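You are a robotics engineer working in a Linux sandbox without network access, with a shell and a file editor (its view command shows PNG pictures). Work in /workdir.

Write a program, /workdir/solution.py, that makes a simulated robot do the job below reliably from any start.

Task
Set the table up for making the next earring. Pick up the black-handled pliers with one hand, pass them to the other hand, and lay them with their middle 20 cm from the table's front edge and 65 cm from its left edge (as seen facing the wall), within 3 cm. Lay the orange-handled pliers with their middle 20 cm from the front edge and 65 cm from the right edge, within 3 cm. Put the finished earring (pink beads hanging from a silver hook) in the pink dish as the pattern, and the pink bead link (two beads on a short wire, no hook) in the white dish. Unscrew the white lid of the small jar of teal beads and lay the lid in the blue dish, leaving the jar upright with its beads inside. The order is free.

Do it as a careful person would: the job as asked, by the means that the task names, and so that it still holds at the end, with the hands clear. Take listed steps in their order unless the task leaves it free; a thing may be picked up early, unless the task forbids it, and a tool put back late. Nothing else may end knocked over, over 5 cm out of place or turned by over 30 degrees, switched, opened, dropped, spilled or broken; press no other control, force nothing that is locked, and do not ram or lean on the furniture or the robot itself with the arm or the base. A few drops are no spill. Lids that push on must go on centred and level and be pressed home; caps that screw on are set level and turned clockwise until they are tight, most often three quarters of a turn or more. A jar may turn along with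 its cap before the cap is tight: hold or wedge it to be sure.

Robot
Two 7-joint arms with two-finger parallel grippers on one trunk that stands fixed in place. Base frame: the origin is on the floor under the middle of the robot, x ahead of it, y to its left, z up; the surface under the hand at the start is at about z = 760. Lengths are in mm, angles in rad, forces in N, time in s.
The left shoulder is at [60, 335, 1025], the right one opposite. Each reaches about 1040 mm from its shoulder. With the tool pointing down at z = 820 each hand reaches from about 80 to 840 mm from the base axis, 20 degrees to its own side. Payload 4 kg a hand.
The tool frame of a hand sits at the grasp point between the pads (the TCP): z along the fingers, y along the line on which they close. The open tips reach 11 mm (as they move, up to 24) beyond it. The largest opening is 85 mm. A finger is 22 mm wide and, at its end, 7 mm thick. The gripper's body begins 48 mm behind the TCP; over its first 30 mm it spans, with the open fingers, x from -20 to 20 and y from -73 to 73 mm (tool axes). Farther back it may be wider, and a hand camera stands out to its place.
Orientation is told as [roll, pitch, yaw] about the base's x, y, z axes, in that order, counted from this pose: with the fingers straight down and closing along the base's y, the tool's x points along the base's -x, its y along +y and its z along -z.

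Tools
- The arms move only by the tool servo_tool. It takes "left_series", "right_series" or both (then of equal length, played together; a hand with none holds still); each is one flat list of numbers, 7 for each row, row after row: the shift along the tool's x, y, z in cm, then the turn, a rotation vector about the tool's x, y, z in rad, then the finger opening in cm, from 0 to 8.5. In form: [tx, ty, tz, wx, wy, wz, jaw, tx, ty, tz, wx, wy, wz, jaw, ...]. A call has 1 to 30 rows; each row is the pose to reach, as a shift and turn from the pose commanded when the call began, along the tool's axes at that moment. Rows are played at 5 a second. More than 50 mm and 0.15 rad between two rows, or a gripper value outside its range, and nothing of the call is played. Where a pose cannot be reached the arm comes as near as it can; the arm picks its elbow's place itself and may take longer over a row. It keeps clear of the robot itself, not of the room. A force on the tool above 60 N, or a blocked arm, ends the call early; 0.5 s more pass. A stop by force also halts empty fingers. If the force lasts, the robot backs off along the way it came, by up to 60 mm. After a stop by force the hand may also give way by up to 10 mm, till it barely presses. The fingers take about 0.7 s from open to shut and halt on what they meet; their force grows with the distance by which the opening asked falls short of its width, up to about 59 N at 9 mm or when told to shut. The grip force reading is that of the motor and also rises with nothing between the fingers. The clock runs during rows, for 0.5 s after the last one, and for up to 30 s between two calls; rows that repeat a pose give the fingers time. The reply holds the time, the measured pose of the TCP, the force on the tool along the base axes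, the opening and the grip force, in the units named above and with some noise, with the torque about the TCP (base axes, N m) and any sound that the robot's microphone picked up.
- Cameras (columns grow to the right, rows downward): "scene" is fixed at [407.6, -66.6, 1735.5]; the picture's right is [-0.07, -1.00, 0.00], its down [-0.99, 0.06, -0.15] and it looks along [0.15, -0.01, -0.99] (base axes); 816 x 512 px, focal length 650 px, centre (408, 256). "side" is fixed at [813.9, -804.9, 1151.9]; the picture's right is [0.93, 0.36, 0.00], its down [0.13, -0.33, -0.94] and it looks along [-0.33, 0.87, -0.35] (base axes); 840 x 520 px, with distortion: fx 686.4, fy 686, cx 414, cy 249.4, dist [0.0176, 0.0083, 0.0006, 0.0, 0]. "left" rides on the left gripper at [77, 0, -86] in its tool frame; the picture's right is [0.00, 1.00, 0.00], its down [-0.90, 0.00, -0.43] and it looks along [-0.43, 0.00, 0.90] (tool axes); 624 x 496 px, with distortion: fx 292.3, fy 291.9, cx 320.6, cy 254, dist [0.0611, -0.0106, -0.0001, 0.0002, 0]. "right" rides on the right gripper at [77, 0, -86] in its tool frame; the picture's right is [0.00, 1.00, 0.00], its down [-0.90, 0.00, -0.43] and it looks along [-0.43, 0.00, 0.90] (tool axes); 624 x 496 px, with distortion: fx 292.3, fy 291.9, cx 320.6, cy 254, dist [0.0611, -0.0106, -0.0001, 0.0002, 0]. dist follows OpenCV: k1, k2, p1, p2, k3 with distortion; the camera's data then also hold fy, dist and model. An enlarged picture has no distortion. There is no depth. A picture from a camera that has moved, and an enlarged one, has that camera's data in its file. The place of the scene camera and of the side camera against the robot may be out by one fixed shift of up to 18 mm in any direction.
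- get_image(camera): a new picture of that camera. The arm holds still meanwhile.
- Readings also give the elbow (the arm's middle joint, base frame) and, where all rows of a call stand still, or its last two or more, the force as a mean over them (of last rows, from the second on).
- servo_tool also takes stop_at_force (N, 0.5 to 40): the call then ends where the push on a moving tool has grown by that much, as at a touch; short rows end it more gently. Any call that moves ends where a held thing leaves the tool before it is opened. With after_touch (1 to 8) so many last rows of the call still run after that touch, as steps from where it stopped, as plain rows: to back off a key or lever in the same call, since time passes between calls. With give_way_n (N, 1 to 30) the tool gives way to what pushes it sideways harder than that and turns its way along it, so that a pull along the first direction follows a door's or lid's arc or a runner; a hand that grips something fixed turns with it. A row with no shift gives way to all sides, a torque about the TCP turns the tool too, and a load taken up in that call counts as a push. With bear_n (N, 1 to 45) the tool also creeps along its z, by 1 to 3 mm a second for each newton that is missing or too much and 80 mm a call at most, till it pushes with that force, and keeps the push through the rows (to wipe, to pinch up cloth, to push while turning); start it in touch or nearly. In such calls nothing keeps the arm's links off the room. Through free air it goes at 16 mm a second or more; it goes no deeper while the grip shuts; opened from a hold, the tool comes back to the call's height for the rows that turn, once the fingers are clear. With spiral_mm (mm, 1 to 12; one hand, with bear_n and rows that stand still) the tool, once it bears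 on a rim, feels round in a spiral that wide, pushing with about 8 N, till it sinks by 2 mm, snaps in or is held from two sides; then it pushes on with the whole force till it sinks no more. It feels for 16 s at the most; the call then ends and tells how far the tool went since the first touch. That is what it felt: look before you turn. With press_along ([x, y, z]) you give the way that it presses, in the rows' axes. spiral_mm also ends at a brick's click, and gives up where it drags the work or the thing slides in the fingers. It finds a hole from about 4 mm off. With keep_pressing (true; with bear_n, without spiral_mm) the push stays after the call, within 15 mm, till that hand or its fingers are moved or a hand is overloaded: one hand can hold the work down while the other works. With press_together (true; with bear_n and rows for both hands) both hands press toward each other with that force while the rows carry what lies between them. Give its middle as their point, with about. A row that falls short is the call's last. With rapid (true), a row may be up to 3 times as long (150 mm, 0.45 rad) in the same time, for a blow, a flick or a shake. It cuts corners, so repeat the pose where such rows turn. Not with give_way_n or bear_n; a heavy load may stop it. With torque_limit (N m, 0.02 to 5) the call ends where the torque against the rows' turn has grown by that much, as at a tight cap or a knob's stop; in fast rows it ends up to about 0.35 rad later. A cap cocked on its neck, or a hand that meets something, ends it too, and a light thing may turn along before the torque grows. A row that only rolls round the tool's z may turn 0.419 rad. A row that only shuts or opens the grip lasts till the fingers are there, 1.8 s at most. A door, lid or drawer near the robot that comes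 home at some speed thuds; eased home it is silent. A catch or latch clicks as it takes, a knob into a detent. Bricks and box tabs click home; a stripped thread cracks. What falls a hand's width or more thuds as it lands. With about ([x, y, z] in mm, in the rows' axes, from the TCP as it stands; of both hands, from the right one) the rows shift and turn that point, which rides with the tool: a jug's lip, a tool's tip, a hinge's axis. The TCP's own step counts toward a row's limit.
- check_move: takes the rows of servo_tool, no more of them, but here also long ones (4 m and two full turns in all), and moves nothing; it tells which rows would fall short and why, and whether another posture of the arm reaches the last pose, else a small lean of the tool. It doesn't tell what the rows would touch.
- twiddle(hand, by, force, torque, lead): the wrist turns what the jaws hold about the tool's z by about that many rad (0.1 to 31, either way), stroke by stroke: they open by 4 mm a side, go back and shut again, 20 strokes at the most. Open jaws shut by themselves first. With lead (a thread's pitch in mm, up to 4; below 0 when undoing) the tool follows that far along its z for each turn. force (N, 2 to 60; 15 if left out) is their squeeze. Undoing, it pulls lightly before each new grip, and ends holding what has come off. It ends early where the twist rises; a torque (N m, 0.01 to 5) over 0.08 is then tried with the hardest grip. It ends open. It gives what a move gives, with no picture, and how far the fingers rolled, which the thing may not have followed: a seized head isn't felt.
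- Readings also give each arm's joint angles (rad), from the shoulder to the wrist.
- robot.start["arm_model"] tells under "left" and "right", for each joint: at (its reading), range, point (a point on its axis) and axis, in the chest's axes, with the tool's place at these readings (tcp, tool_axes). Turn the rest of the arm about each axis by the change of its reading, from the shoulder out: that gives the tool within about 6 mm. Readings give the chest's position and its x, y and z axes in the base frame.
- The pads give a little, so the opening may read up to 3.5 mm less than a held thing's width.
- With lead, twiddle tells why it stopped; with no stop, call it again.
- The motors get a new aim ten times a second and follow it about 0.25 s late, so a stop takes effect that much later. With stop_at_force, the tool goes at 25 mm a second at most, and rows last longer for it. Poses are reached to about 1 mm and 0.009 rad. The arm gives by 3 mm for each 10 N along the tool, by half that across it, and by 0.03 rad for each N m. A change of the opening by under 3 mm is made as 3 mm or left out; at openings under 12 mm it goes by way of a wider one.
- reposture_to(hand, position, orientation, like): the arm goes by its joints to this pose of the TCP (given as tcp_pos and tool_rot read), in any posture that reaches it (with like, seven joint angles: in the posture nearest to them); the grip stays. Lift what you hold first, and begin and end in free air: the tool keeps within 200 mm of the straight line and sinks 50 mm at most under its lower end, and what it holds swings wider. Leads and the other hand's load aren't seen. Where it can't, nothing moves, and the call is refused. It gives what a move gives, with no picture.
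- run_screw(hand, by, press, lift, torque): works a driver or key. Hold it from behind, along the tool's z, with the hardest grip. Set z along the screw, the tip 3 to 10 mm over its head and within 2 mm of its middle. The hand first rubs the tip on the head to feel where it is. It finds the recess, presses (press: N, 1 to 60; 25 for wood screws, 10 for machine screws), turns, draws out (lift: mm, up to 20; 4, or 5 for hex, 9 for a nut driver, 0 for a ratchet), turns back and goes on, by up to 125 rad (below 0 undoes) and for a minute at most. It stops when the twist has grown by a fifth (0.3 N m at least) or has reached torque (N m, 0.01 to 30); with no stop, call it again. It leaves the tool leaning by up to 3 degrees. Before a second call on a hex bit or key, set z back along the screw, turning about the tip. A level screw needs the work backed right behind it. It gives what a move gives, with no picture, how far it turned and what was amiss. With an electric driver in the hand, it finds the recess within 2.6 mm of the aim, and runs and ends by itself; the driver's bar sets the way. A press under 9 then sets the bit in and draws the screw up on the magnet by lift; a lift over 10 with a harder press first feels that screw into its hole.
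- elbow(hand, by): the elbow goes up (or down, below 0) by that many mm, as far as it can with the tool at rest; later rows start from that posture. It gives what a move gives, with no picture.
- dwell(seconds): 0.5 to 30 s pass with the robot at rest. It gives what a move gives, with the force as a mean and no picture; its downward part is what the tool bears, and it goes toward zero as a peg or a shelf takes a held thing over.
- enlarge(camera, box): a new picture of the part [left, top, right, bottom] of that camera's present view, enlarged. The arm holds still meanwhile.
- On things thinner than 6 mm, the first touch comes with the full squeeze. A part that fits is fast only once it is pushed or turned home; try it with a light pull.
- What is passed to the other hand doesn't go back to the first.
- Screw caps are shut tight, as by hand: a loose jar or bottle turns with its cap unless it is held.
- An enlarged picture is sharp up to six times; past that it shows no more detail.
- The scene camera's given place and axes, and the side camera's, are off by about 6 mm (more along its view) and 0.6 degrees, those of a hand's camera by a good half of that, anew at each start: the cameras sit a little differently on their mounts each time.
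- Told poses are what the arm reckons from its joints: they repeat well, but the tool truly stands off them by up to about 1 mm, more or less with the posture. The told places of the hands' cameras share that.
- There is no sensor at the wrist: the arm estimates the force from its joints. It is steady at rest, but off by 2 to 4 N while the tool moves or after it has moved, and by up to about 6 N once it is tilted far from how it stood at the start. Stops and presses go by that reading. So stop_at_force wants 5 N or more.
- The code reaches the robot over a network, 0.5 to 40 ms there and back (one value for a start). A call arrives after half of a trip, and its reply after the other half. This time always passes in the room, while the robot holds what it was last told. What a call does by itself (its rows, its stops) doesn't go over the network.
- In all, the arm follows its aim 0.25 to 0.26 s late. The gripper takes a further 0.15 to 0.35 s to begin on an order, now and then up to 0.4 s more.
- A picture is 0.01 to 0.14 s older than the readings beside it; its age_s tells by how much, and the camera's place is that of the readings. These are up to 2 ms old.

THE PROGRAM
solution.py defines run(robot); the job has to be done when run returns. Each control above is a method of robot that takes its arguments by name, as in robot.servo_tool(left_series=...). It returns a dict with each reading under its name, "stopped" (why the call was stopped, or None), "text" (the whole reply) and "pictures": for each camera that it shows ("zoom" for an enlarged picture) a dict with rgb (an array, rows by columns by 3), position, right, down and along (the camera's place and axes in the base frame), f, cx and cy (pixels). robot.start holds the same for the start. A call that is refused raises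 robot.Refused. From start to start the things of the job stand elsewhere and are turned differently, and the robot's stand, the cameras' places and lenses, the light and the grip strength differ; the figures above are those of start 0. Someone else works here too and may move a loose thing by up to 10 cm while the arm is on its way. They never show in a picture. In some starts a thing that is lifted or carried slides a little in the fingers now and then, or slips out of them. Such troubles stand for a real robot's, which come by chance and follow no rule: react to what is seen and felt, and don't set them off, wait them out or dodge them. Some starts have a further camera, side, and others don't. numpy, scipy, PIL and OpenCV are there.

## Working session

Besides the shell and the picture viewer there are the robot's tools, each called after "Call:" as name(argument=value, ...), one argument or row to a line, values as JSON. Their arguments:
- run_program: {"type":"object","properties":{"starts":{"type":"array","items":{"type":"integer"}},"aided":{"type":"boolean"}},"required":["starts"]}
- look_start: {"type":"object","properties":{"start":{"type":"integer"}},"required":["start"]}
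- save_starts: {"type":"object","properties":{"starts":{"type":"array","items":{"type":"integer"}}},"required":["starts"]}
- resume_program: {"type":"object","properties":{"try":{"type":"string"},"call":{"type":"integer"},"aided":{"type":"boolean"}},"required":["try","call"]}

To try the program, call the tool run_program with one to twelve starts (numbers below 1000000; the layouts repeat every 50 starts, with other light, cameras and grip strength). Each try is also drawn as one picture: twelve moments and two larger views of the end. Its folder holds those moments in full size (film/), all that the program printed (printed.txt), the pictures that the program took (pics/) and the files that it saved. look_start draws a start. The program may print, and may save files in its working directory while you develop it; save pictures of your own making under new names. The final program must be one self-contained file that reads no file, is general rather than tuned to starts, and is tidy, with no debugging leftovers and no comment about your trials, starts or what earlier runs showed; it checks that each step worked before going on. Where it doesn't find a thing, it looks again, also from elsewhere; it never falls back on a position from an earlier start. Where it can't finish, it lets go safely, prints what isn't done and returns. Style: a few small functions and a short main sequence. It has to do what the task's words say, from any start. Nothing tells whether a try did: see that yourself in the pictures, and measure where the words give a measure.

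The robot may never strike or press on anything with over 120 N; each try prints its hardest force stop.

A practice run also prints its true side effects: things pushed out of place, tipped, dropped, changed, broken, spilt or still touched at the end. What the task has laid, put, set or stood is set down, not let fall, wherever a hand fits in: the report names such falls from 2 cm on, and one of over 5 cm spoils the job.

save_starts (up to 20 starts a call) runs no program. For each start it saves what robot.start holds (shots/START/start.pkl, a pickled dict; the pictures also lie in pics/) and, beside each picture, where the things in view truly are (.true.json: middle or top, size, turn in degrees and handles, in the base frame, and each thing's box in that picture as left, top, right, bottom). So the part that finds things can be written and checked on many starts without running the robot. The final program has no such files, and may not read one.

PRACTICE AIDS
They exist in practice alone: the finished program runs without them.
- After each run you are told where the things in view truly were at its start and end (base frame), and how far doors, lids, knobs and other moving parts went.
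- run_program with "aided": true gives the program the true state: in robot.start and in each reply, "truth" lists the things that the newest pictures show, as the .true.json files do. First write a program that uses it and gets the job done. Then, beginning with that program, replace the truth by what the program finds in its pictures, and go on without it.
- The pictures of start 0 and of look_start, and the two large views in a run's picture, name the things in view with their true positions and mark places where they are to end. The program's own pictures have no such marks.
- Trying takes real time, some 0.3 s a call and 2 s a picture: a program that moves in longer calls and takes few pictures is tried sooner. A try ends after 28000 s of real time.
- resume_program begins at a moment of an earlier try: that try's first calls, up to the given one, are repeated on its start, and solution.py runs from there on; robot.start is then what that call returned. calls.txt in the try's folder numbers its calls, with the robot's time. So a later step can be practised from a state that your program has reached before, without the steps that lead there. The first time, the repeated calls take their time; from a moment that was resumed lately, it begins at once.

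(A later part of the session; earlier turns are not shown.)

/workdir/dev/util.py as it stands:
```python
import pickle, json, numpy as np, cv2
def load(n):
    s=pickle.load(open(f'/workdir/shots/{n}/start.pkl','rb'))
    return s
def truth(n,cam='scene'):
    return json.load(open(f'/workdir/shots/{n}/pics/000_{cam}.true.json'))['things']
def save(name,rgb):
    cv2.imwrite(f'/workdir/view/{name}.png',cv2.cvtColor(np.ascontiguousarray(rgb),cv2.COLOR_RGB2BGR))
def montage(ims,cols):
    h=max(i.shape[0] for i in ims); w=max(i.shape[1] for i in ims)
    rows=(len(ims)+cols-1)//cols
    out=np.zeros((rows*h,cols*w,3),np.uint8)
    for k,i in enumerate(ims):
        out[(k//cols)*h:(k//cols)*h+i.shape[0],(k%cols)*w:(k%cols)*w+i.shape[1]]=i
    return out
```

```bash
cd /workdir/dev; python3 -c "
from util import *
for n in range(40):
    t=truth(n)
    d={}
    for x in t:
        d.setdefault(x['name'],[]).append(x)
    f=lambda nm:' '.join('(%d,%d|%s)'%(x['centre'][0],x['centre'][1],x.get('yaw',x.get('now'))) for x in d.get(nm,[]))
    print(n,'F',f('flat-nose pliers'),'R',f('round-nose pliers'),'J',f('teal bead jar'),'D',f('sorting dish'),'L',f('bead link'),'H',f('ear hook'),'Dr',f('bead drop'), [k for k in d if k not in ('flat-nose pliers','round-nose pliers','teal bead jar','sorting dish','bead link','ear hook','bead drop','work table','jar lid','round-nose pliers handle','flat-nose pliers handle')])
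"
```

```text
0 F (839,-14|-90.0) R (638,-45|-90.0) J (580,-190|-90.0) D (711,-134|-82.0) (580,-321|155.0) (546,108|-179.0) L (794,146|114.0) H (720,69|-166.0) Dr (732,255|-101.7) ['brass bangle', 'sponge', 'steel bangle']
1 F (739,86|-90.0) R (658,74|-90.0) J (480,-90|-90.0) D (521,-198|88.0) (573,-14|175.0) (435,249|-96.0) L (694,246|114.0) H (605,226|-29.0) (620,169|-166.0) (592,305|-35.0) Dr  ['head pin']
2 F (739,-14|-90.0) R (557,-52|-90.0) J (480,-190|-90.0) D (512,-313|108.0) (632,-64|172.0) (524,77|8.0) L (694,146|114.0) H (593,205|-35.0) (605,126|-29.0) (633,187|-151.0) (637,191|-1.0) (621,100|-5.0) (620,95|-92.0) (621,69|9.0) Dr  []
3 F (789,-14|-90.0) R (652,-70|-90.0) J (530,-190|-90.0) D (760,-210|-90.0) (422,-257|-1.0) (405,-56|-177.0) L (744,146|114.0) H (655,126|-29.0) (671,100|-5.0) (670,95|-92.0) (643,205|-35.0) (671,69|9.0) Dr (593,236|-101.7) ['bead earring']
4 F (739,36|-90.0) R (642,21|-90.0) J (480,-140|-90.0) D (710,-160|-90.0) (600,-150|-90.0) (393,169|-48.0) L (694,196|114.0) H (593,255|-35.0) (605,176|-29.0) Dr (510,119|-101.7) ['bead earring', 'brass bangle', 'sponge', 'steel bangle']
5 F (739,36|-90.0) R (535,14|-90.0) J (480,-140|-90.0) D (710,-160|-90.0) (389,-142|117.0) (370,34|43.0) L (694,196|114.0) H (593,255|-35.0) Dr  ['bead earring', 'brass bangle', 'steel bangle', 'head pin']
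6 F (789,86|-90.0) R (677,80|-90.0) J (530,-90|-90.0) D (667,-59|79.0) (561,-187|37.0) (383,234|93.0) L (744,246|114.0) H (643,305|-35.0) (655,226|-29.0) (671,200|-5.0) (670,195|-92.0) (683,287|-151.0) Dr (606,143|-101.7) ['bead earring']
7 F (739,86|-90.0) R (662,32|-90.0) J (480,-90|-90.0) D (710,-110|-90.0) (438,-184|7.0) (453,181|-7.0) L (694,246|114.0) H (605,226|-29.0) Dr  ['bead earring', 'steel bangle', 'brass bangle', 'sponge', 'gift box lid']
8 F (739,86|-90.0) R (611,53|-90.0) J (480,-90|-90.0) D (637,-71|-100.0) (400,-208|89.0) (365,54|-88.0) L (694,246|114.0) H (593,305|-35.0) Dr  ['bead earring', 'steel bangle', 'brass bangle', 'head pin']
9 F (839,-14|-90.0) R (672,-70|-90.0) J (580,-190|-90.0) D (810,-210|-90.0) (547,-295|-176.0) (396,-24|101.0) L (794,146|114.0) H (705,126|-29.0) (693,205|-35.0) Dr (744,29|-101.7) ['steel bangle', 'brass bangle', 'sponge']
10 F (789,86|-90.0) R (711,33|-90.0) J (530,-90|-90.0) D (631,-33|-1.0) (558,-218|-125.0) (475,31|-75.0) L (744,246|114.0) H (643,305|-35.0) Dr (562,327|-101.7) ['bead earring', 'head pin']
11 F (839,86|-90.0) R (749,48|-90.0) J (580,-90|-90.0) D (810,-110|-90.0) (593,-217|-156.0) (522,5|91.0) L (794,246|114.0) H (705,226|-29.0) (720,195|-92.0) (737,291|-1.0) (720,169|-166.0) Dr  ['steel bangle', 'brass bangle', 'sponge']
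12 F (789,-14|-90.0) R (644,-42|-90.0) J (530,-190|-90.0) D (760,-210|-90.0) (473,-290|64.0) (387,133|-70.0) L (744,146|114.0) H (643,205|-35.0) (655,126|-29.0) Dr  ['bead earring', 'head pin']
13 F (789,36|-90.0) R (649,18|-90.0) J (530,-140|-90.0) D (760,-160|-90.0) (508,-233|2.0) (474,47|10.0) L (744,196|114.0) H (655,176|-29.0) (642,255|-35.0) Dr  ['head pin', 'heart charm']
14 F (739,36|-90.0) R (551,-14|-90.0) J (480,-140|-90.0) D (710,-160|-90.0) (473,-289|153.0) (454,260|53.0) L (694,196|114.0) H (592,255|-35.0) (605,176|-29.0) Dr  ['head pin']
15 F (789,36|-90.0) R (585,26|-90.0) J (530,-140|-90.0) D (760,-160|-90.0) (563,-248|143.0) (479,19|119.0) L (744,196|114.0) H  Dr (681,12|-101.7) ['bead earring', 'steel bangle', 'brass bangle', 'sponge', 'gift box lid']
16 F (839,86|-90.0) R (712,65|-90.0) J (580,-90|-90.0) D (717,-95|-86.0) (554,-172|-89.0) (509,313|-119.0) L (794,246|114.0) H (692,305|-35.0) (705,226|-29.0) Dr  ['bead earring', 'head pin']
17 F (739,36|-90.0) R (557,20|-90.0) J (480,-140|-90.0) D (710,-160|-90.0) (512,-247|130.0) (446,-24|131.0) L (694,196|114.0) H (605,176|-29.0) (621,119|9.0) (620,145|-92.0) Dr  ['steel bangle', 'brass bangle', 'sponge']
18 F (839,36|-90.0) R (717,-7|-90.0) J (580,-140|-90.0) D (810,-160|-90.0) (618,-236|-146.0) (401,25|80.0) L (794,196|114.0) H  Dr (671,39|-101.7) ['brass bangle', 'steel bangle', 'sponge']
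19 F (739,36|-90.0) R (570,-17|-90.0) J (480,-140|-90.0) D (889,-283|-7.0) (600,-150|-90.0) (469,191|95.0) L (694,196|114.0) H (605,176|-29.0) (621,150|-5.0) (620,145|-92.0) (621,119|9.0) Dr  ['steel bangle', 'brass bangle']
20 F (739,36|-90.0) R (615,27|-90.0) J (480,-140|-90.0) D (556,-224|9.0) (396,-144|-104.0) (518,-12|102.0) L (694,196|114.0) H  Dr  ['bead earring', 'steel bangle', 'brass bangle', 'sponge', 'gift box lid', 'heart charm']
21 F (789,-14|-90.0) R (615,-67|-90.0) J (530,-190|-90.0) D (760,-210|-90.0) (610,-204|-85.0) (387,190|1.0) L (744,146|114.0) H  Dr (584,180|-101.7) ['brass bangle', 'sponge', 'steel bangle', 'gift box lid', 'water jug']
22 F (789,36|-90.0) R (689,27|-90.0) J (530,-140|-90.0) D (760,-160|-90.0) (650,-150|-90.0) (467,196|-113.0) L (744,196|114.0) H (655,176|-29.0) (643,255|-35.0) (671,150|-5.0) (670,145|-92.0) (671,119|9.0) (670,119|-166.0) Dr  ['bead earring']
23 F (789,36|-90.0) R (635,24|-90.0) J (530,-140|-90.0) D (760,-160|-90.0) (618,-133|-173.0) (514,90|93.0) L (744,196|114.0) H (655,176|-29.0) (643,255|-35.0) Dr  ['bead earring', 'brass bangle', 'sponge', 'steel bangle']
24 F (839,-14|-90.0) R (738,-22|-90.0) J (580,-190|-90.0) D (729,-191|-23.0) (605,-321|142.0) (556,175|113.0) L (794,146|114.0) H  Dr (663,-126|-101.7) ['bead earring', 'brass bangle', 'sponge', 'steel bangle']
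25 F (789,-14|-90.0) R (630,-25|-90.0) J (530,-190|-90.0) D (760,-210|-90.0) (650,-200|-90.0) (390,132|25.0) L (744,146|114.0) H (642,205|-35.0) (655,126|-29.0) Dr  ['bead earring', 'head pin', 'sponge']
26 F (839,36|-90.0) R (719,23|-90.0) J (580,-140|-90.0) D (810,-160|-90.0) (700,-109|85.0) (579,0|-141.0) L (794,196|114.0) H (705,176|-29.0) (693,255|-35.0) (720,119|-166.0) Dr (802,-79|-101.7) ['bead earring']
27 F (739,86|-90.0) R (619,71|-90.0) J (480,-90|-90.0) D (524,-242|-25.0) (600,-100|-90.0) (529,27|15.0) L (694,246|114.0) H (621,169|9.0) Dr  ['bead earring', 'brass bangle', 'steel bangle', 'sponge', 'gift box lid']
28 F (739,36|-90.0) R (551,30|-90.0) J (480,-140|-90.0) D (698,-376|-94.0) (638,-25|-1.0) (291,140|157.0) L (694,196|114.0) H  Dr  ['bead earring', 'steel bangle', 'brass bangle', 'sponge', 'gift box lid', 'heart charm']
29 F (739,-14|-90.0) R (556,-68|-90.0) J (480,-190|-90.0) D (710,-210|-90.0) (629,-110|-177.0) (443,86|-136.0) L (694,146|114.0) H (593,205|-35.0) (605,126|-29.0) (633,187|-151.0) (621,100|-5.0) (637,191|-1.0) Dr  ['head pin']
30 F (739,36|-90.0) R (608,-20|-90.0) J (480,-140|-90.0) D (710,-160|-90.0) (424,-232|-116.0) (356,75|176.0) L (694,196|114.0) H (605,176|-29.0) (592,255|-35.0) (621,150|-5.0) (620,145|-92.0) (633,237|-151.0) (621,120|9.0) (637,241|-1.0) Dr  ['bead earring']
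31 F (839,-14|-90.0) R (751,-39|-90.0) J (580,-190|-90.0) D (810,-210|-90.0) (545,-370|19.0) (473,87|43.0) L (794,146|114.0) H (705,126|-29.0) (693,205|-35.0) (721,100|-5.0) (721,69|9.0) (720,95|-92.0) Dr  ['bead earring', 'head pin']
32 F (789,-14|-90.0) R (607,-52|-90.0) J (530,-190|-90.0) D (749,-445|175.0) (422,-224|22.0) (546,263|-133.0) L (744,146|114.0) H (655,126|-29.0) (643,205|-35.0) Dr  ['bead earring', 'steel bangle', 'brass bangle', 'sponge']
33 F (839,86|-90.0) R (710,52|-90.0) J (580,-90|-90.0) D (810,-110|-90.0) (700,-100|-90.0) (463,162|-92.0) L (794,246|114.0) H (705,226|-29.0) Dr (627,259|-101.7) ['bead earring', 'steel bangle', 'brass bangle', 'sponge']
34 F (739,-14|-90.0) R (576,-45|-90.0) J (480,-190|-90.0) D (525,-315|-105.0) (399,-313|125.0) (566,-174|-174.0) L (694,146|114.0) H (605,126|-29.0) (620,95|-92.0) (621,69|9.0) Dr  ['brass bangle', 'sponge', 'steel bangle']
35 F (839,36|-90.0) R (750,4|-90.0) J (580,-140|-90.0) D (810,-160|-90.0) (679,-134|-63.0) (570,-17|-86.0) L (794,196|114.0) H (693,255|-35.0) (705,176|-29.0) (733,237|-151.0) (721,150|-5.0) (737,241|-1.0) Dr  ['bead earring', 'head pin']
36 F (739,36|-90.0) R (663,7|-90.0) J (480,-140|-90.0) D (574,-45|99.0) (492,-238|-101.0) (301,73|32.0) L (694,196|114.0) H (605,176|-29.0) (621,119|9.0) (621,150|-5.0) Dr  ['bead earring', 'brass bangle', 'steel bangle', 'sponge']
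37 F (839,86|-90.0) R (750,33|-90.0) J (580,-90|-90.0) D (810,-110|-90.0) (487,-111|114.0) (513,185|-36.0) L (794,246|114.0) H  Dr  ['sponge', 'brass bangle']
38 F (739,36|-90.0) R (563,29|-90.0) J (480,-140|-90.0) D (710,-160|-90.0) (458,-284|-93.0) (391,-35|49.0) L (694,196|114.0) H (593,255|-35.0) Dr (618,59|-101.7) ['bead earring', 'steel bangle', 'brass bangle']
39 F (789,36|-90.0) R (712,-9|-90.0) J (530,-140|-90.0) D (579,-273|-78.0) (650,-150|-90.0) (411,56|-159.0) L (744,196|114.0) H  Dr (577,220|-101.7) ['bead earring', 'head pin', 'steel bangle']
```

View /workdir/view/m0.png

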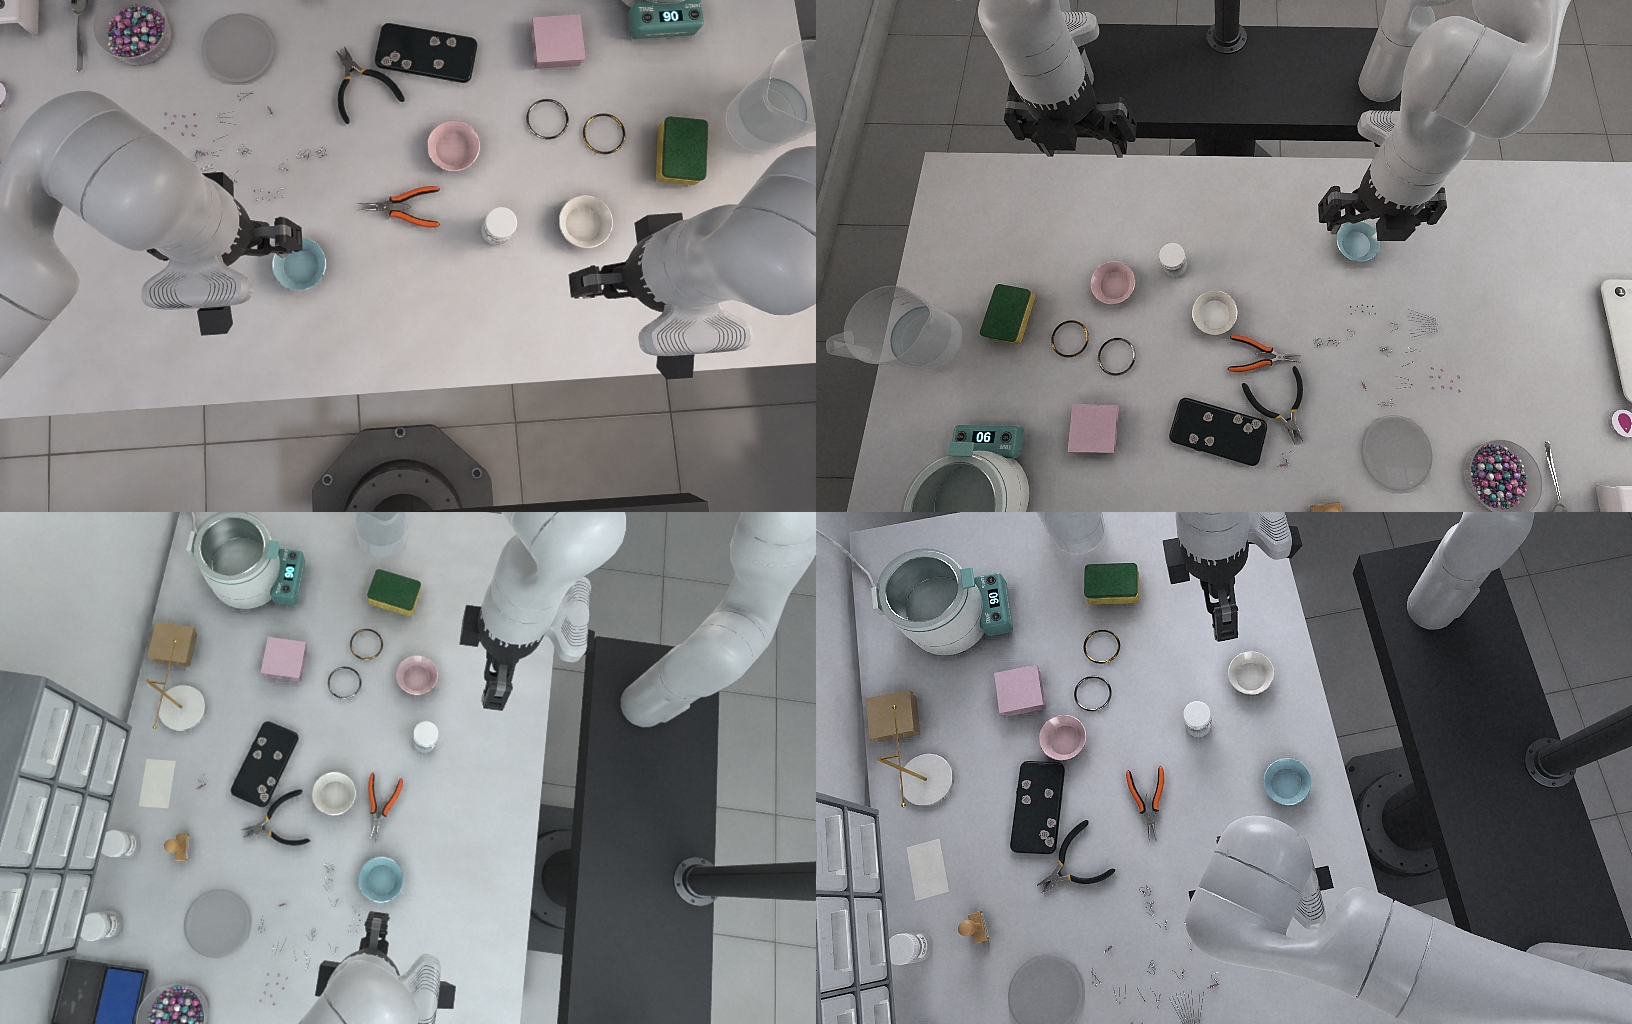

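View /workdir/view/m4.png

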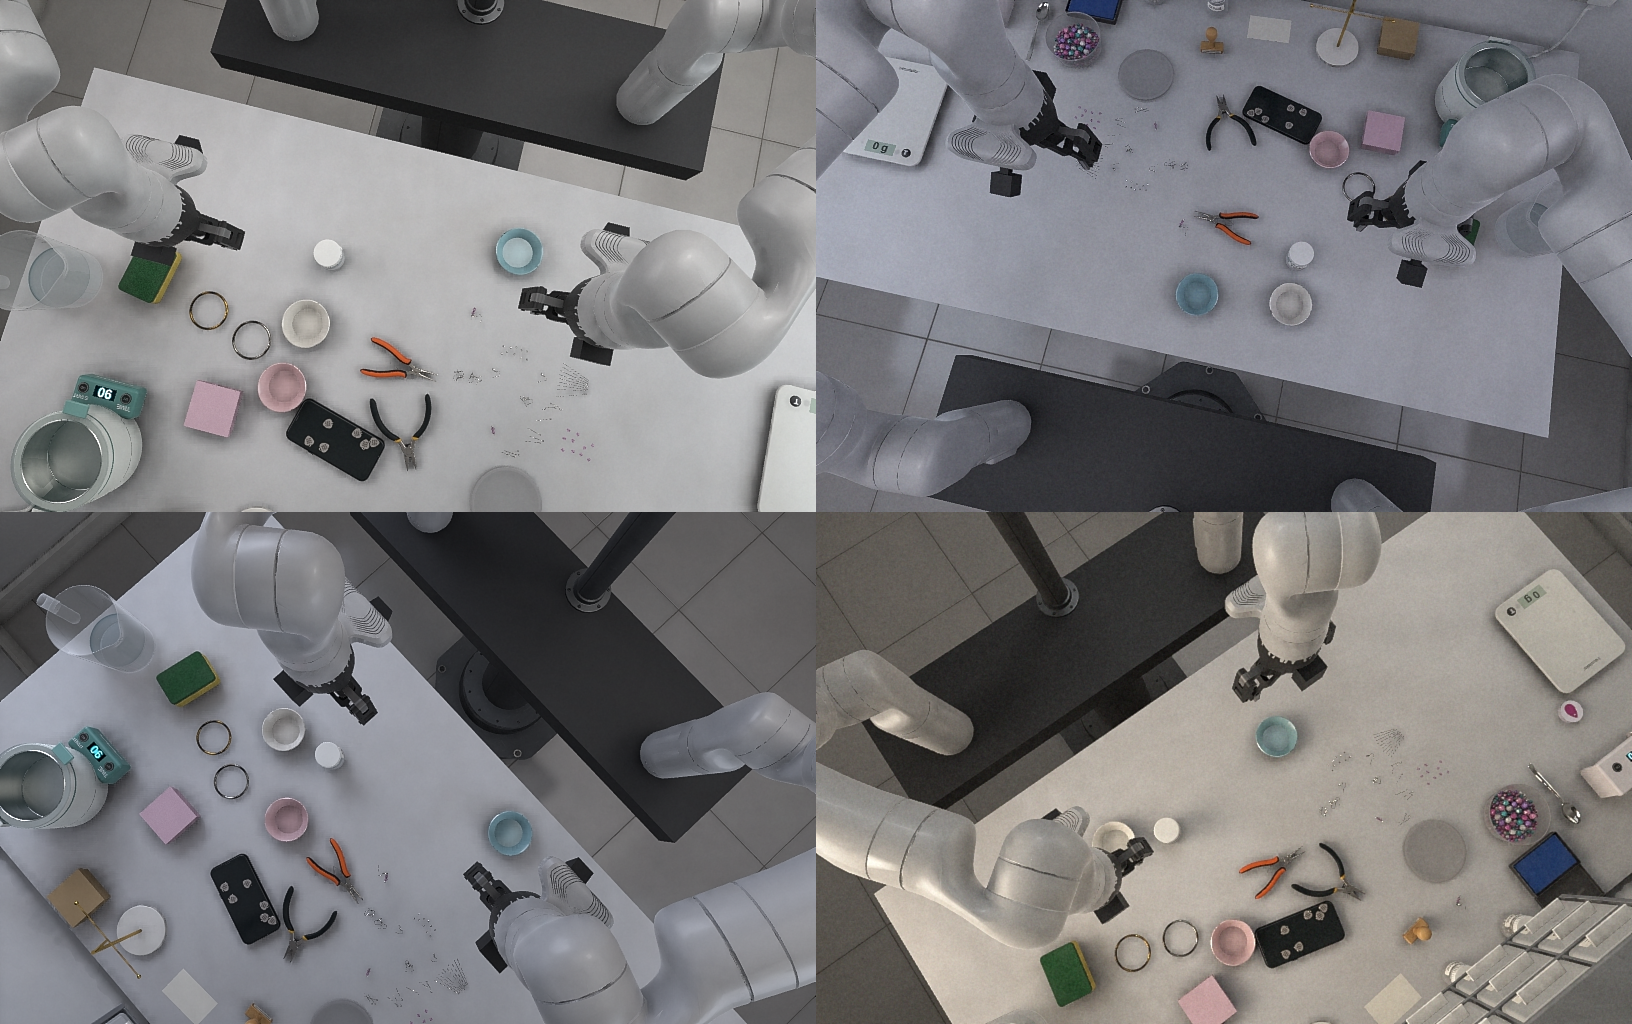

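View /workdir/view/m8.png

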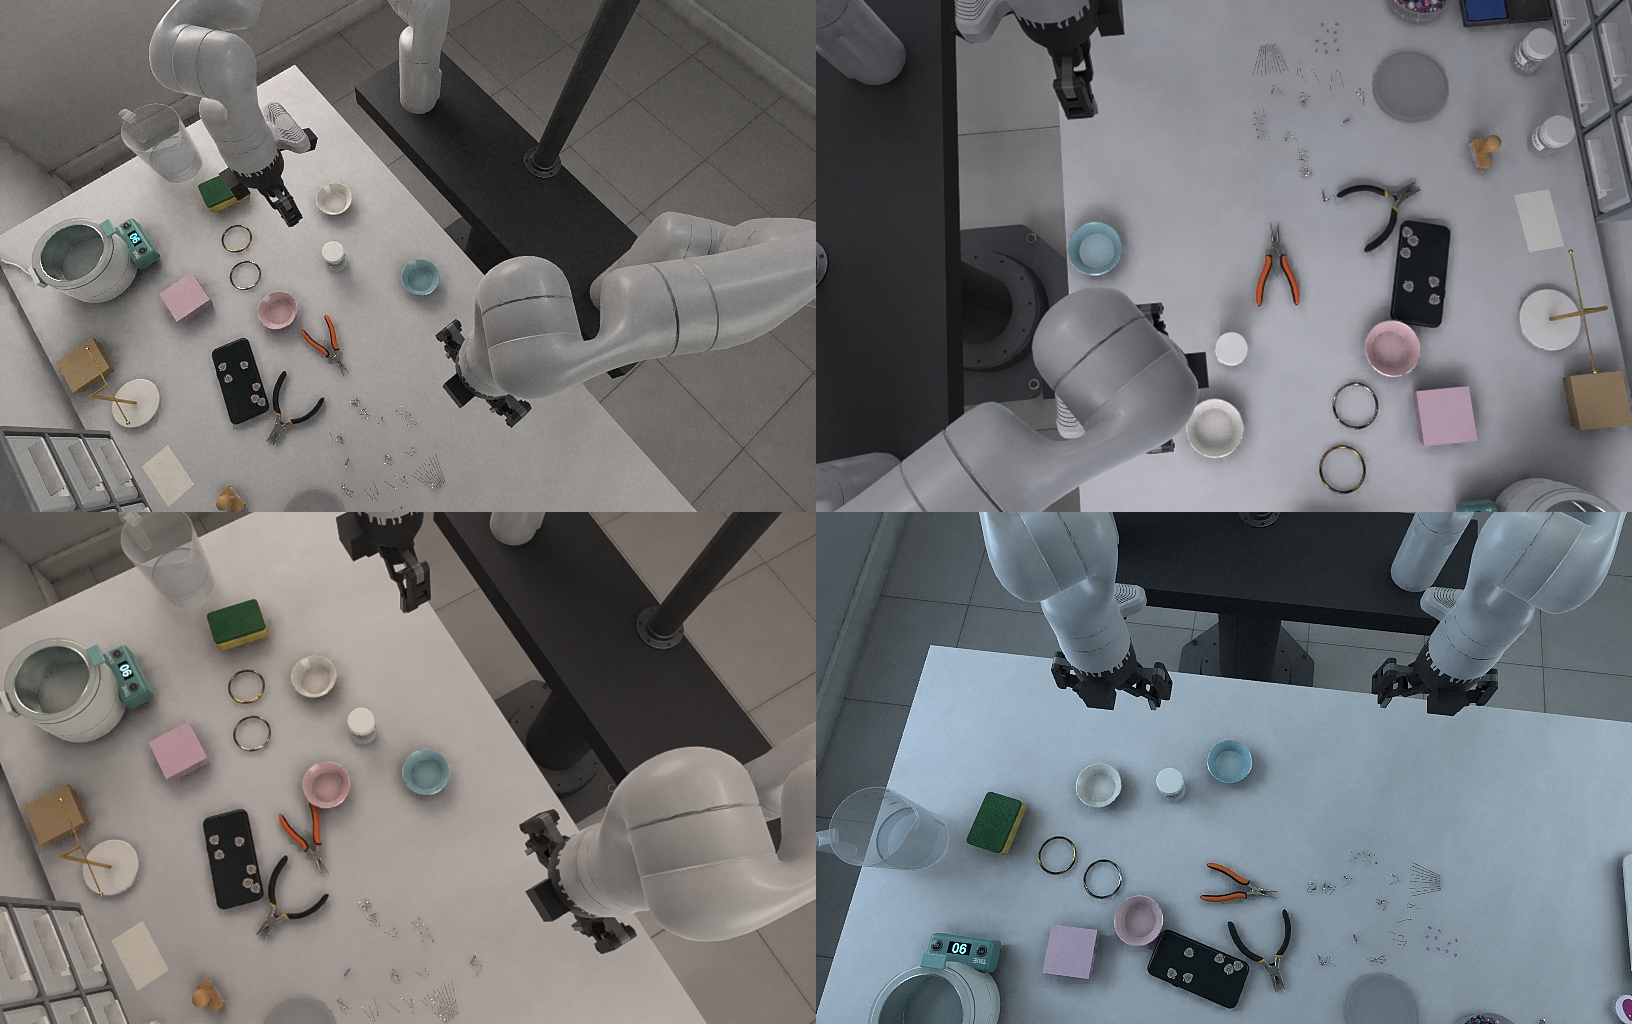

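```bash
cd /workdir/dev; python3 -c "
from util import *
for n in range(40):
    d={}
    for cam in ('scene','left','right','side'):
        for x in truth(n,cam):
            if x not in d.get(x['name'],[]) and not any(y.get('centre')==x.get('centre') for y in d.get(x['name'],[])): d.setdefault(x['name'],[]).append(x)
    T=np.array(d['work table'][0]['top'][:2])
    gb=T+[-200,100]; go=T+[-200,-100]
    rel=lambda x:(np.array(x['centre'][:2])-T).astype(int).tolist()
    D=[np.array(x['centre'][:2]) for x in d['sorting dish']]
    J=np.array(d['teal bead jar'][0]['centre'][:2])
    E=[(rel(x),x.get('yaw')) for x in d.get('bead earring',[])]
    print(n,'dish-gb %d dish-go %d dish-jar'%(min(np.linalg.norm(p-gb) for p in D),min(np.linalg.norm(p-go) for p in D)),[int(np.linalg.norm(p-J)) for p in D],'R',rel(d['round-nose pliers'][0]),'E',E,[rel(x) for x in d.get('bead drop',[])])
print(truth(3)); print([x for x in truth(4) if 'earring' in x['name'] or 'drop' in x['name']])
" | cut -c1-260
```

```text
0 dish-gb 42 dish-go 158 dish-jar [142, 131, 299] R [-112, -95] E [] [[-18, 205]]
1 dish-gb 15 dish-go 138 dish-jar [115, 120, 341] R [8, -76] E [] []
2 dish-gb 103 dish-go 146 dish-jar [127, 197, 270] R [-93, -102] E [] []
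3 dish-gb 226 dish-go 95 dish-jar [230, 127, 183] R [-48, -120] E [([-117, 176], -166.0)] [[-107, 186]]
4 dish-gb 64 dish-go 178 dish-jar [230, 120, 321] R [-8, -79] E [([-128, 26], 0.0)] [[-140, 19]]
5 dish-gb 184 dish-go 86 dish-jar [230, 91, 205] R [-115, -86] E [([-160, -8], 169.0)] []
6 dish-gb 118 dish-go 199 dish-jar [140, 101, 355] R [-23, -70] E [([-98, -21], -137.0)] [[-94, -7]]
7 dish-gb 69 dish-go 131 dish-jar [230, 102, 272] R [12, -118] E [([260, 115], -48.0)] []
8 dish-gb 213 dish-go 85 dish-jar [158, 142, 184] R [-39, -97] E [([34, 45], -105.0)] []
9 dish-gb 232 dish-go 156 dish-jar [230, 110, 247] R [-78, -120] E [] [[-6, -21]]
10 dish-gb 220 dish-go 31 dish-jar [115, 131, 132] R [11, -117] E [([-132, 190], 33.0)] [[-138, 177]]
11 dish-gb 246 dish-go 53 dish-jar [230, 127, 111] R [-1, -102] E [] []
12 dish-gb 114 dish-go 215 dish-jar [230, 115, 353] R [-56, -92] E [([-120, 1], 169.0)] []
13 dish-gb 155 dish-go 53 dish-jar [230, 95, 195] R [-51, -82] E [] []
14 dish-gb 60 dish-go 260 dish-jar [230, 149, 400] R [-99, -114] E [] []
15 dish-gb 182 dish-go 28 dish-jar [230, 112, 166] R [-115, -74] E [([-25, -75], 82.0)] [[-19, -88]]
16 dish-gb 75 dish-go 221 dish-jar [137, 86, 409] R [-38, -85] E [([184, -42], -169.0)] []
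17 dish-gb 224 dish-go 24 dish-jar [230, 111, 120] R [-93, -80] E [] []
18 dish-gb 229 dish-go 151 dish-jar [230, 103, 243] R [-33, -107] E [] [[-79, -61]]
19 dish-gb 21 dish-go 191 dish-jar [433, 120, 331] R [-80, -117] E [] []
20 dish-gb 222 dish-go 69 dish-jar [113, 84, 133] R [-35, -73] E [([103, 29], 129.0)] []
21 dish-gb 119 dish-go 189 dish-jar [230, 81, 406] R [-85, -117] E [] [[-116, 130]]
22 dish-gb 33 dish-go 198 dish-jar [230, 120, 341] R [-11, -73] E [([12, 62], 136.0)] []
23 dish-gb 110 dish-go 91 dish-jar [230, 88, 230] R [-65, -76] E [([234, -52], -174.0)] []
24 dish-gb 25 dish-go 225 dish-jar [149, 133, 365] R [-12, -72] E [([-100, -171], 127.0)] [[-87, -176]]
25 dish-gb 111 dish-go 212 dish-jar [230, 120, 351] R [-70, -75] E [([27, -167], -24.0)] []
26 dish-gb 202 dish-go 29 dish-jar [230, 123, 140] R [-31, -77] E [([38, -182], 163.0)] [[52, -179]]
27 dish-gb 236 dish-go 82 dish-jar [158, 120, 126] R [-31, -79] E [([13, -153], -18.0)] []
28 dish-gb 169 dish-go 189 dish-jar [321, 195, 337] R [-99, -70] E [([-130, 187], 109.0)] []
29 dish-gb 64 dish-go 136 dish-jar [230, 169, 278] R [-94, -118] E [] []
30 dish-gb 156 dish-go 120 dish-jar [230, 107, 248] R [-42, -120] E [([129, 47], 142.0)] []
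31 dish-gb 99 dish-go 157 dish-jar [230, 183, 296] R [1, -89] E [([109, 32], 135.0)] []
32 dish-gb 122 dish-go 190 dish-jar [336, 113, 453] R [-93, -102] E [([22, 39], 121.0)] []
33 dish-gb 123 dish-go 141 dish-jar [230, 120, 277] R [-40, -98] E [([-123, 123], 57.0)] [[-123, 109]]
34 dish-gb 344 dish-go 169 dish-jar [132, 147, 87] R [-74, -95] E [] []
35 dish-gb 217 dish-go 26 dish-jar [230, 99, 123] R [0, -96] E [([-112, -108], 177.0)] []
36 dish-gb 195 dish-go 131 dish-jar [133, 98, 278] R [13, -93] E [([147, 26], 115.0)] []
37 dish-gb 74 dish-go 139 dish-jar [230, 95, 283] R [0, -117] E [] []
38 dish-gb 242 dish-go 68 dish-jar [230, 145, 137] R [-87, -71] E [([-36, -55], -135.0)] [[-32, -41]]
39 dish-gb 169 dish-go 105 dish-jar [141, 120, 229] R [12, -109] E [([-125, 106], -131.0)] [[-123, 120]]
[{'name': 'flat-nose pliers', 'centre': [789.0, -14.0, 765.0], 'size': [103.0, 94.0, 10.0], 'yaw': -90.0, 'tilt': 1, 'foot_top_z': [759.0, 771.0], 'box': [225, 308, 273, 381]}, {'name': 'work table', 'top': [700.0, 50.0, 760.0], 'size': [1440.0, 740.0], 'yaw':
[{'name': 'bead earring', 'centre': [522.0, 126.0, 761.0], 'size': [20.0, 20.0, 4.0], 'yaw': 0.0, 'tilt': 5, 'foot_top_z': [758.0, 764.0]}, {'name': 'bead drop', 'centre': [510.0, 119.0, 763.0], 'moves': 'turns', 'axis': [-0.01, 0.08, 1.0], 'pivot': [518.0, 11
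```

```bash
cd /workdir; cat > dev/base.py <<'E'
import pickle, time
import numpy as np, cv2
from scipy.spatial.transform import Rotation as Rot
R0 = np.diag([-1., 1., -1.])
def rpy(r): return Rot.from_euler('xyz', r).as_matrix() @ R0
def down(yaw, tilt=0.): return Rot.from_euler('z', yaw).as_matrix() @ Rot.from_euler('y', tilt).as_matrix() @ R0
class Bot:
    def __init__(s, robot):
        s.r = robot; s.last = robot.start; s.jaw = {h: min(85, robot.start[h+'_opening']) for h in ('left','right')}
        s.n=0
    def pose(s, h): return np.array(s.last[h+'_tcp_pos']), rpy(s.last[h+'_tool_rot'])
    def rows(s, h, p, R, jaw, n):
        p0, Q = s.pose(h)
        d = Q.T @ (np.array(p)-p0); w = Rot.from_matrix(Q.T @ R).as_rotvec()
        return [[*(d*k/n/10), *(w*k/n), jaw/10] for k in range(1, n+1)]
    def move(s, h, p=None, R=None, jaw=None, step=40, hold=1, **kw):
        p0, Q = s.pose(h)
        p = p0 if p is None else np.array(p, float); R = Q if R is None else R
        if jaw is not None: s.jaw[h] = jaw
        n = max(1, int(np.ceil(np.linalg.norm(p-p0)/step)), int(np.ceil(Rot.from_matrix(Q.T@R).magnitude()/.14)))
        rows = s.rows(h, p, R, s.jaw[h], min(n,30-hold)); rows += [rows[-1]]*hold
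        t=time.time()
        s.last = s.r.servo_tool(**{h+'_series': [float(v) for r in rows for v in r]}, **kw)
        print('move', h, np.round(p), '->', s.last[h+'_tcp_pos'], s.last[h+'_tool_rot'], 'F', s.last[h+'_ft_force'], 'open', s.last[h+'_opening'], s.last[h+'_grip_force'], s.last['stopped'], list(s.last.get('pictures',{})), 'clock', s.last['clock'], 'rt %.1f'%(time.time()-t))
        return s.last
    def pic(s, cam, box=None, name=None):
        t=time.time()
        r = s.r.get_image(camera=cam) if box is None else s.r.enlarge(camera=cam, box=[int(b) for b in box])
        p = r['pictures'][cam if box is None else 'zoom']
        print('pic', name, cam, box, p['rgb'].shape, p['f'], p['cx'], p['cy'], 'rt %.1f'%(time.time()-t), r.get('clock'))
        if name: pickle.dump((p, {k:v for k,v in s.last.items() if k!='pictures'}), open(name+'.pkl','wb'))
        return p
def project(c, P):
    d = np.array(P,float)-c['position']
    z = d@c['along']; x = d@c['right']/z; y = d@c['down']/z
    k = c.get('dist',[0,0,0,0,0]); r2 = x*x+y*y; g = 1+k[0]*r2+k[1]*r2*r2
    return np.stack([c['cx']+c['f']*x*g, c['cy']+c.get('fy',c['f'])*y*g],-1)
E
cat dev/base.py > solution.py; cat >> solution.py <<'E'
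def run(robot):
    b = Bot(robot)
    T = {}
    for t in robot.start['truth']: T.setdefault(t['name'], []).append(t)
    print(type(robot.start['truth']), list(T))
    sc = robot.start['pictures']['scene']
    for nm in ('flat-nose pliers','round-nose pliers','bead link','teal bead jar'):
        u,v = project(sc, T[nm][0]['centre'])
        b.pic('scene', [u-68,v-43,u+68,v+43], 'sc_'+nm[:4])
    for nm,h,hh in (('flat-nose pliers','left',150),('bead link','left',80),('bead drop','left',80),('teal bead jar','right',140),('round-nose pliers','right',120)):
        c = np.array(T[nm][0]['centre'])
        if h=='right' and nm[0]=='r': b.move('left',[500,350,1000])
        b.move(h, [c[0]-20,c[1],760+hh], down(0))
        if nm=='bead link': print(b.last['text']); print(b.last.keys())
        p = b.pic(h, None, h+'_'+nm[:6].replace(' ',''))
        u,v = project(p, c)
        b.pic(h, [u-52,v-41,u+52,v+41] if nm[0]=='b' else [u-140,v-110,u+140,v+110], 'z_'+nm[:6].replace(' ',''))
    b.move('right',[480,-200,900])
    for j in (60,40,25,12,0):
        b.move('right',jaw=j,hold=5)
        b.pic('right',None,'jaw%d'%j)
E
```

```text
(no output)
```

Call:
run_program(
  starts=[0],
  aided=true,
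)

```text
start 0: the program ran to its end; ended at 26 s after 31 calls; force stops 0; side effects: none; picture: runs/003_start0/film.png
truly, at the start (base frame, mm): flat-nose pliers middle [839.0, -14.0, 765.0], turned -90.0 degrees; work table top [750.0, 50.0, 760.0], turned -90.0 degrees; round-nose pliers middle [638.0, -45.0, 766.0], turned -90.0 degrees; sorting dish middle [711.0, -134.0, 772.0], turned -82.0 degrees; bead link middle [794.0, 146.0, 763.0], turned 114.0 degrees; sorting dish middle [580.0, -321.0, 772.0], turned 155.0 degrees; teal bead jar middle [580.0, -190.0, 789.0], turned -90.0 degrees; sorting dish middle [546.0, 108.0, 772.0], turned -179.0 degrees; jar lid middle [580.0, -190.0, 815.0], turned -90.0 degrees; round-nose pliers handle middle [612.0, -49.0, 766.0], turned to -0.0 degrees (shut 0.0, open 15.0); ear hook middle [720.0, 69.0, 761.0], turned -166.0 degrees; bead drop middle [732.0, 255.0, 763.0], turned to -101.7 degrees (shut -125.0, open 125.0); brass bangle middle [720.0, -370.0, 762.0], turned -90.0 degrees; sponge middle [680.0, -480.0, 776.0]; steel bangle middle [750.0, -285.0, 762.0], turned -90.0 degrees; flat-nose pliers handle middle [834.0, 25.0, 764.0], turned to -0.0 degrees (shut 0.0, open 24.0)
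truly, at the end (base frame, mm): flat-nose pliers middle [839.0, -14.0, 765.0], turned -90.0 degrees; work table top [750.0, 50.0, 760.0], turned -90.0 degrees; round-nose pliers middle [638.0, -45.0, 766.0], turned -90.0 degrees; bead earring middle [731.0, 269.0, 761.0], turned 64.0 degrees; sorting dish middle [711.0, -134.0, 772.0], turned -82.0 degrees; bead link middle [794.0, 146.0, 763.0], turned 114.0 degrees; sorting dish middle [580.0, -321.0, 772.0], turned 155.0 degrees; teal bead jar middle [580.0, -190.0, 789.0], turned -90.0 degrees; sorting dish middle [546.0, 108.0, 772.0], turned -179.0 degrees; jar lid middle [580.0, -190.0, 815.0], turned -90.0 degrees; round-nose pliers handle middle [612.0, -49.0, 766.0], turned to -0.0 degrees (shut 0.0, open 15.0); head pin middle [668.0, 264.0, 761.0], turned 160.0 degrees; head pin middle [672.0, 264.0, 761.0], turned 164.0 degrees; head pin middle [676.0, 263.0, 761.0], turned 169.0 degrees; head pin middle [681.0, 263.0, 761.0], turned 174.0 degrees; head pin middle [685.0, 266.0, 761.0], turned 178.0 degrees
truly, parts that move: round-nose pliers handle turns from 0 (shut) to 15 (open) degrees: -0 at the start, -0 to -0 on the way, -0 at the end; bead drop turns from -125 (shut) to 125 (open) degrees: -101.7 at the start, -101.7 to -101.7 on the way, -101.7 at the end; flat-nose pliers handle turns from 0 (shut) to 24 (open) degrees: -0 at the start, -0 to -0 on the way, -0 at the end; hook eye turns from 0 (shut) to 70 (open) degrees: -0 at the start, -0 to -0 on the way, -0 at the end; pin end turns from 0 (shut) to 85 (open) degrees: -0 at the start, -0 to -0 on the way, -0 at the end; pin end turns from 0 (shut) to 85 (open) degrees: -0 at the start, -0 to -0 on the way, -0 at the end; pin end turns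 from 0 (shut) to 85 (open) degrees: -0 at the start, -0 to -0 on the way, -0 at the end; pin end turns from 0 (shut) to 85 (open) degrees: -0 at the start, -0 to -0 on the way, -0 at the end
] (497, 624, 3) 1763.0 81.8 61.9 rt 0.7 None
move left [712. 255. 840.] -> [711.5, 255.3, 840.8] [0.002, 0.0, 0.005] F [0.1, 1.1, 0.2] open 85.2 0.1 None [] clock 6.4 rt 2.0
pic left_beadd left None (496, 624, 3) 292.3 320.6 254.0 rt 1.4 None
pic z_beadd left [np.float64(267.0491206064637), np.float64(241.9047595918097), np.float64(371.0491206064637), np.float64(323.9047595918097)] (497, 624, 3) 1757.7 321.6 80.2 rt 0.8 None
move right [ 560. -190.  900.] -> [559.4, -189.8, 899.9] [0.0, 0.0, 0.0] F [-1.3, 1.5, 2.1] open 85.2 0.1 None [] clock 8.2 rt 1.5
pic right_tealb right None (496, 624, 3) 292.3 320.6 254.0 rt 1.1 None
pic z_tealb right [np.float64(182.04012032717026), np.float64(148.20760515542952), np.float64(462.04012032717026), np.float64(368.2076051554295)] (497, 624, 3) 660.0 308.9 239.4 rt 0.8 None
move left [ 500.  350. 1000.] -> [499.7, 350.3, 999.4] [0.004, -0.004, 0.003] F [-1.3, 0.4, 0.7] open 85.2 0.1 None [] clock 10.6 rt 2.4
move right [618. -45. 880.] -> [618.3, -45.2, 879.8] [0.0, 0.0, 0.0] F [-0.7, 0.5, 1.5] open 85.2 0.1 None [] clock 12.3 rt 1.6
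pic right_round- right None (496, 624, 3) 292.3 320.6 254.0 rt 1.4 None
pic z_round- right [np.float64(182.2773778137244), np.float64(145.00351813108054), np.float64(462.2773778137244), np.float64(365.00351813108057)] (497, 624, 3) 660.0 308.9 246.0 rt 0.7 None
move right [ 480. -200.  900.] -> [479.2, -200.3, 900.5] [0.0, -0.001, -0.002] F [-1.4, 1.9, 1.4] open 85.2 0.0 None [] clock 14.3 rt 2.0
move right [ 479. -200.  900.] -> [479.4, -200.1, 900.4] [0.0, -0.001, -0.002] F [-1.4, 1.9, 1.3] open 60.5 0.1 None [] clock 16.6 rt 1.9
pic jaw60 right None (496, 624, 3) 292.3 320.6 254.0 rt 1.0 None
move right [ 479. -200.  900.] -> [479.4, -200.1, 900.4] [0.0, -0.001, -0.002] F [-1.5, 1.9, 1.4] open 40.3 0.1 None [] clock 18.8 rt 1.9
pic jaw40 right None (496, 624, 3) 292.3 320.6 254.0 rt 1.4 None
move right [ 479. -200.  900.] -> [479.4, -200.2, 900.4] [0.0, -0.001, -0.002] F [-1.5, 1.8, 1.4] open 25.1 0.0 None [] clock 21.0 rt 1.7
pic jaw25 right None (496, 624, 3) 292.3 320.6 254.0 rt 1.0 None
move right [ 479. -200.  900.] -> [479.4, -200.1, 900.4] [0.0, -0.001, -0.002] F [-1.4, 1.9, 1.3] open 12.4 0.1 None [] clock 23.1 rt 1.9
pic jaw12 right None (496, 624, 3) 292.3 320.6 254.0 rt 1.0 None
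move right [ 479. -200.  900.] -> [479.4, -200.1, 900.4] [0.0, -0.001, -0.002] F [-1.5, 1.9, 1.3] open 0.0 43.9 None [] clock 25.5 rt 2.4
pic jaw0 right None (496, 624, 3) 292.3 320.6 254.0 rt 1.3 None
```

```bash
cd /workdir; ls runs/003_start0 runs/003_start0/*/ | head -80; head -40 runs/003_start0/printed.txt | cut -c1-250; cd dev; cat >> util.py <<'E'
import glob
def rundir(k):
    return sorted(glob.glob(f'/workdir/runs/{k:03d}_*'))[0]
def pk(k,name):
    return pickle.load(open(glob.glob(rundir(k)+f'/**/{name}.pkl',recursive=True)[0],'rb'))
E
python3 -c "
from util import *
save('a',montage([pk(3,n)[0]['rgb'] for n in ('sc_flat','sc_roun','sc_bead','sc_teal')],2))
save('b',montage([pk(3,n)[0]['rgb'] for n in ('left_flat-n','z_flat-n','left_beadl','z_beadl','left_beadd','z_beadd')],2))
save('c',montage([pk(3,n)[0]['rgb'] for n in ('right_tealb','z_tealb','right_round-','z_round-','jaw25','jaw0')],2))
"
```

```text
runs/003_start0:
calls.txt
film
film.png
jaw0.pkl
jaw12.pkl
jaw25.pkl
jaw40.pkl
jaw60.pkl
left_beadd.pkl
left_beadl.pkl
left_flat-n.pkl
pics
printed.txt
right_round-.pkl
right_tealb.pkl
sc_bead.pkl
sc_flat.pkl
sc_roun.pkl
sc_teal.pkl
solution.py
z_beadd.pkl
z_beadl.pkl
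z_flat-n.pkl
z_round-.pkl
z_tealb.pkl

runs/003_start0/film/:
00_0s.png
01_0s.png
02_6s.png
03_6s.png
04_12s.png
05_12s.png
06_19s.png
07_19s.png
08_26s.png
09_26s.png
10_26s.png
11_26s.png

runs/003_start0/pics/:
000_left.json
000_left.png
000_right.json
000_right.png
000_scene.json
000_scene.png
000_side.json
000_side.png
001_zoom.json
001_zoom.png
002_zoom.json
002_zoom.png
003_zoom.json
003_zoom.png
004_zoom.json
004_zoom.png
006_left.json
006_left.png
007_zoom.json
007_zoom.png
009_left.json
009_left.png
010_zoom.json
010_zoom.png
013_left.json
013_left.png
014_zoom.json
014_zoom.png
016_right.json
016_right.png
017_zoom.json
017_zoom.png
021_right.json
021_right.png
022_zoom.json
022_zoom.png
025_right.json
025_right.png
<class 'list'> ['flat-nose pliers', 'work table', 'round-nose pliers', 'sorting dish', 'bead link', 'teal bead jar', 'jar lid', 'round-nose pliers handle', 'ear hook', 'bead drop', 'brass bangle', 'sponge', 'steel bangle', 'flat-nose pliers handle']
pic sc_flat scene [np.float64(288.74947580534433), np.float64(35.472198493551815), np.float64(424.74947580534433), np.float64(121.47219849355182)] (512, 816, 3) 3871.8 717.6 1315.7 rt 1.3 None
pic sc_roun scene [np.float64(316.0377964469837), np.float64(158.61811710543958), np.float64(452.0377964469837), np.float64(244.61811710543958)] (512, 816, 3) 3871.8 550.9 583.4 rt 0.7 None
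pic sc_bead scene [np.float64(188.19411826188616), np.float64(69.58974518648077), np.float64(324.19411826188616), np.float64(155.58974518648077)] (512, 816, 3) 3871.8 1312.9 1113.3 rt 0.7 None
pic sc_teal scene [np.float64(415.58472058859775), np.float64(186.98830585027042), np.float64(551.5847205885977), np.float64(272.9883058502704)] (512, 816, 3) 3871.8 -38.5 416.7 rt 0.7 None
move left [819. -14. 910.] -> [694.2, 47.4, 959.5] [-0.002, -0.003, -0.002] F [-1.4, 0.0, 0.0] open 85.2 0.1 None [] clock 2.6 rt 2.5
pic left_flat-n left None (496, 624, 3) 292.3 320.6 254.0 rt 1.1 None
pic z_flat-n left [np.float64(128.56932287955095), np.float64(210.61106800607877), np.float64(408.56932287955095), np.float64(430.61106800607877)] (497, 624, 3) 663.6 426.8 102.1 rt 0.8 None
move left [774. 146. 840.] -> [745.6, 114.0, 879.7] [-0.004, -0.007, -0.002] F [-0.2, 0.7, 2.8] open 85.2 0.1 None [] clock 4.3 rt 2.2
clock: 4.3
left_tcp_pos: [745.6, 114.0, 879.7]
left_tool_rot: [-0.004, -0.007, -0.002]
left_ft_force: [-0.2, 0.7, 2.8]
left_torque: [-0.37, -0.26, -0.03]
left_opening: 85.2
left_grip_force: 0.1
left_joint angles: [0.302, 1.346, -0.513, 0.019, 0.51, 1.77, 2.831]
left_elbow: [453.0, 214.0, 1120.9]
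left hand out of reach, approached as far as the arm can: row 4 (row 4: joint 4 at its end (1 is at the shoulder); short by 24.0 mm and 0.0 rad)
right_tcp_pos: [459.9, -289.9, 1028.7]
right_tool_rot: [0.0, -0.001, 0.0]
right_ft_force: [-1.0, -0.8, 0.2]
right_torque: [0.08, -0.09, -0.01]
right_opening: 85.2
right_grip_force: 0.0
right_joint angles: [-0.754, 0.674, -1.496, 1.606, 0.674, 1.496, 2.361]
right_elbow: [240.0, -513.9, 1358.0]
left joints allow a turn about the tool's z of: [0.175, -5.76]
chest position: [0.1, -0.0, 1024.8]
chest axes: [[1.0, 0.0, 0.0], [0.0, 1.0, 0.0], [0.0, 0.0, 1.0]]
dict_keys(['stopped', 'text', 'clock', 'left_tcp_pos', 'left_tool_rot', 'left_ft_force', 'left_torque', 'left_opening', 'left_grip_force', 'left_joint angles', 'left_elbow', 'left hand out of reach, approached as far as the arm can', 'right_tcp_pos',
pic left_beadl left None (496, 624, 3) 292.3 320.6 254.0 rt 1.1 None
pic z_beadl left [np.float64(307.7452778662123), np.float64(244.74389339220147), np.float64(411.7452778662123), np.float64(326.74389339220147)] (497, 624, 3) 1763.0 81.8 61.9 rt 0.7 None
move left [712. 255. 840.] -> [711.5, 255.3, 840.8] [0.002, 0.0, 0.005] F [0.1, 1.1, 0.2] open 85.2 0.1 None [] clock 6.4 rt 2.0
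pic left_beadd left None (496, 624, 3) 292.3 320.6 254.0 rt 1.4 None
pic z_beadd left [np.float64(267.0491206064637), np.float64(241.9047595918097), np.float64(371.0491206064637), np.float64(323.9047595918097)] (497, 624, 3) 1757.7 321.6 80.2 rt 0.8 None
move right [ 560. -190.  900.] -> [559.4, -189.8, 899.9] [0.0, 0.0, 0.0] F [-1.3, 1.5, 2.1] open 85.2 0.1 None [] clock 8.2 rt 1.5
pic right_tealb right None (496, 624, 3) 292.3 320.6 254.0 rt 1.1 None
pic z_tealb right [np.float64(182.04012032717026), np.float64(148.20760515542952), np.float64(462.04012032717026), np.float64(368.2076051554295)] (497, 624, 3) 660.0 308.9 239.4 rt 0.8 None
move left [ 500.  350. 1000.] -> [499.7, 350.3, 999.4] [0.004, -0.004, 0.003] F [-1.3, 0.4, 0.7] open 85.2 0.1 None [] clock 10.6 rt 2.4
```

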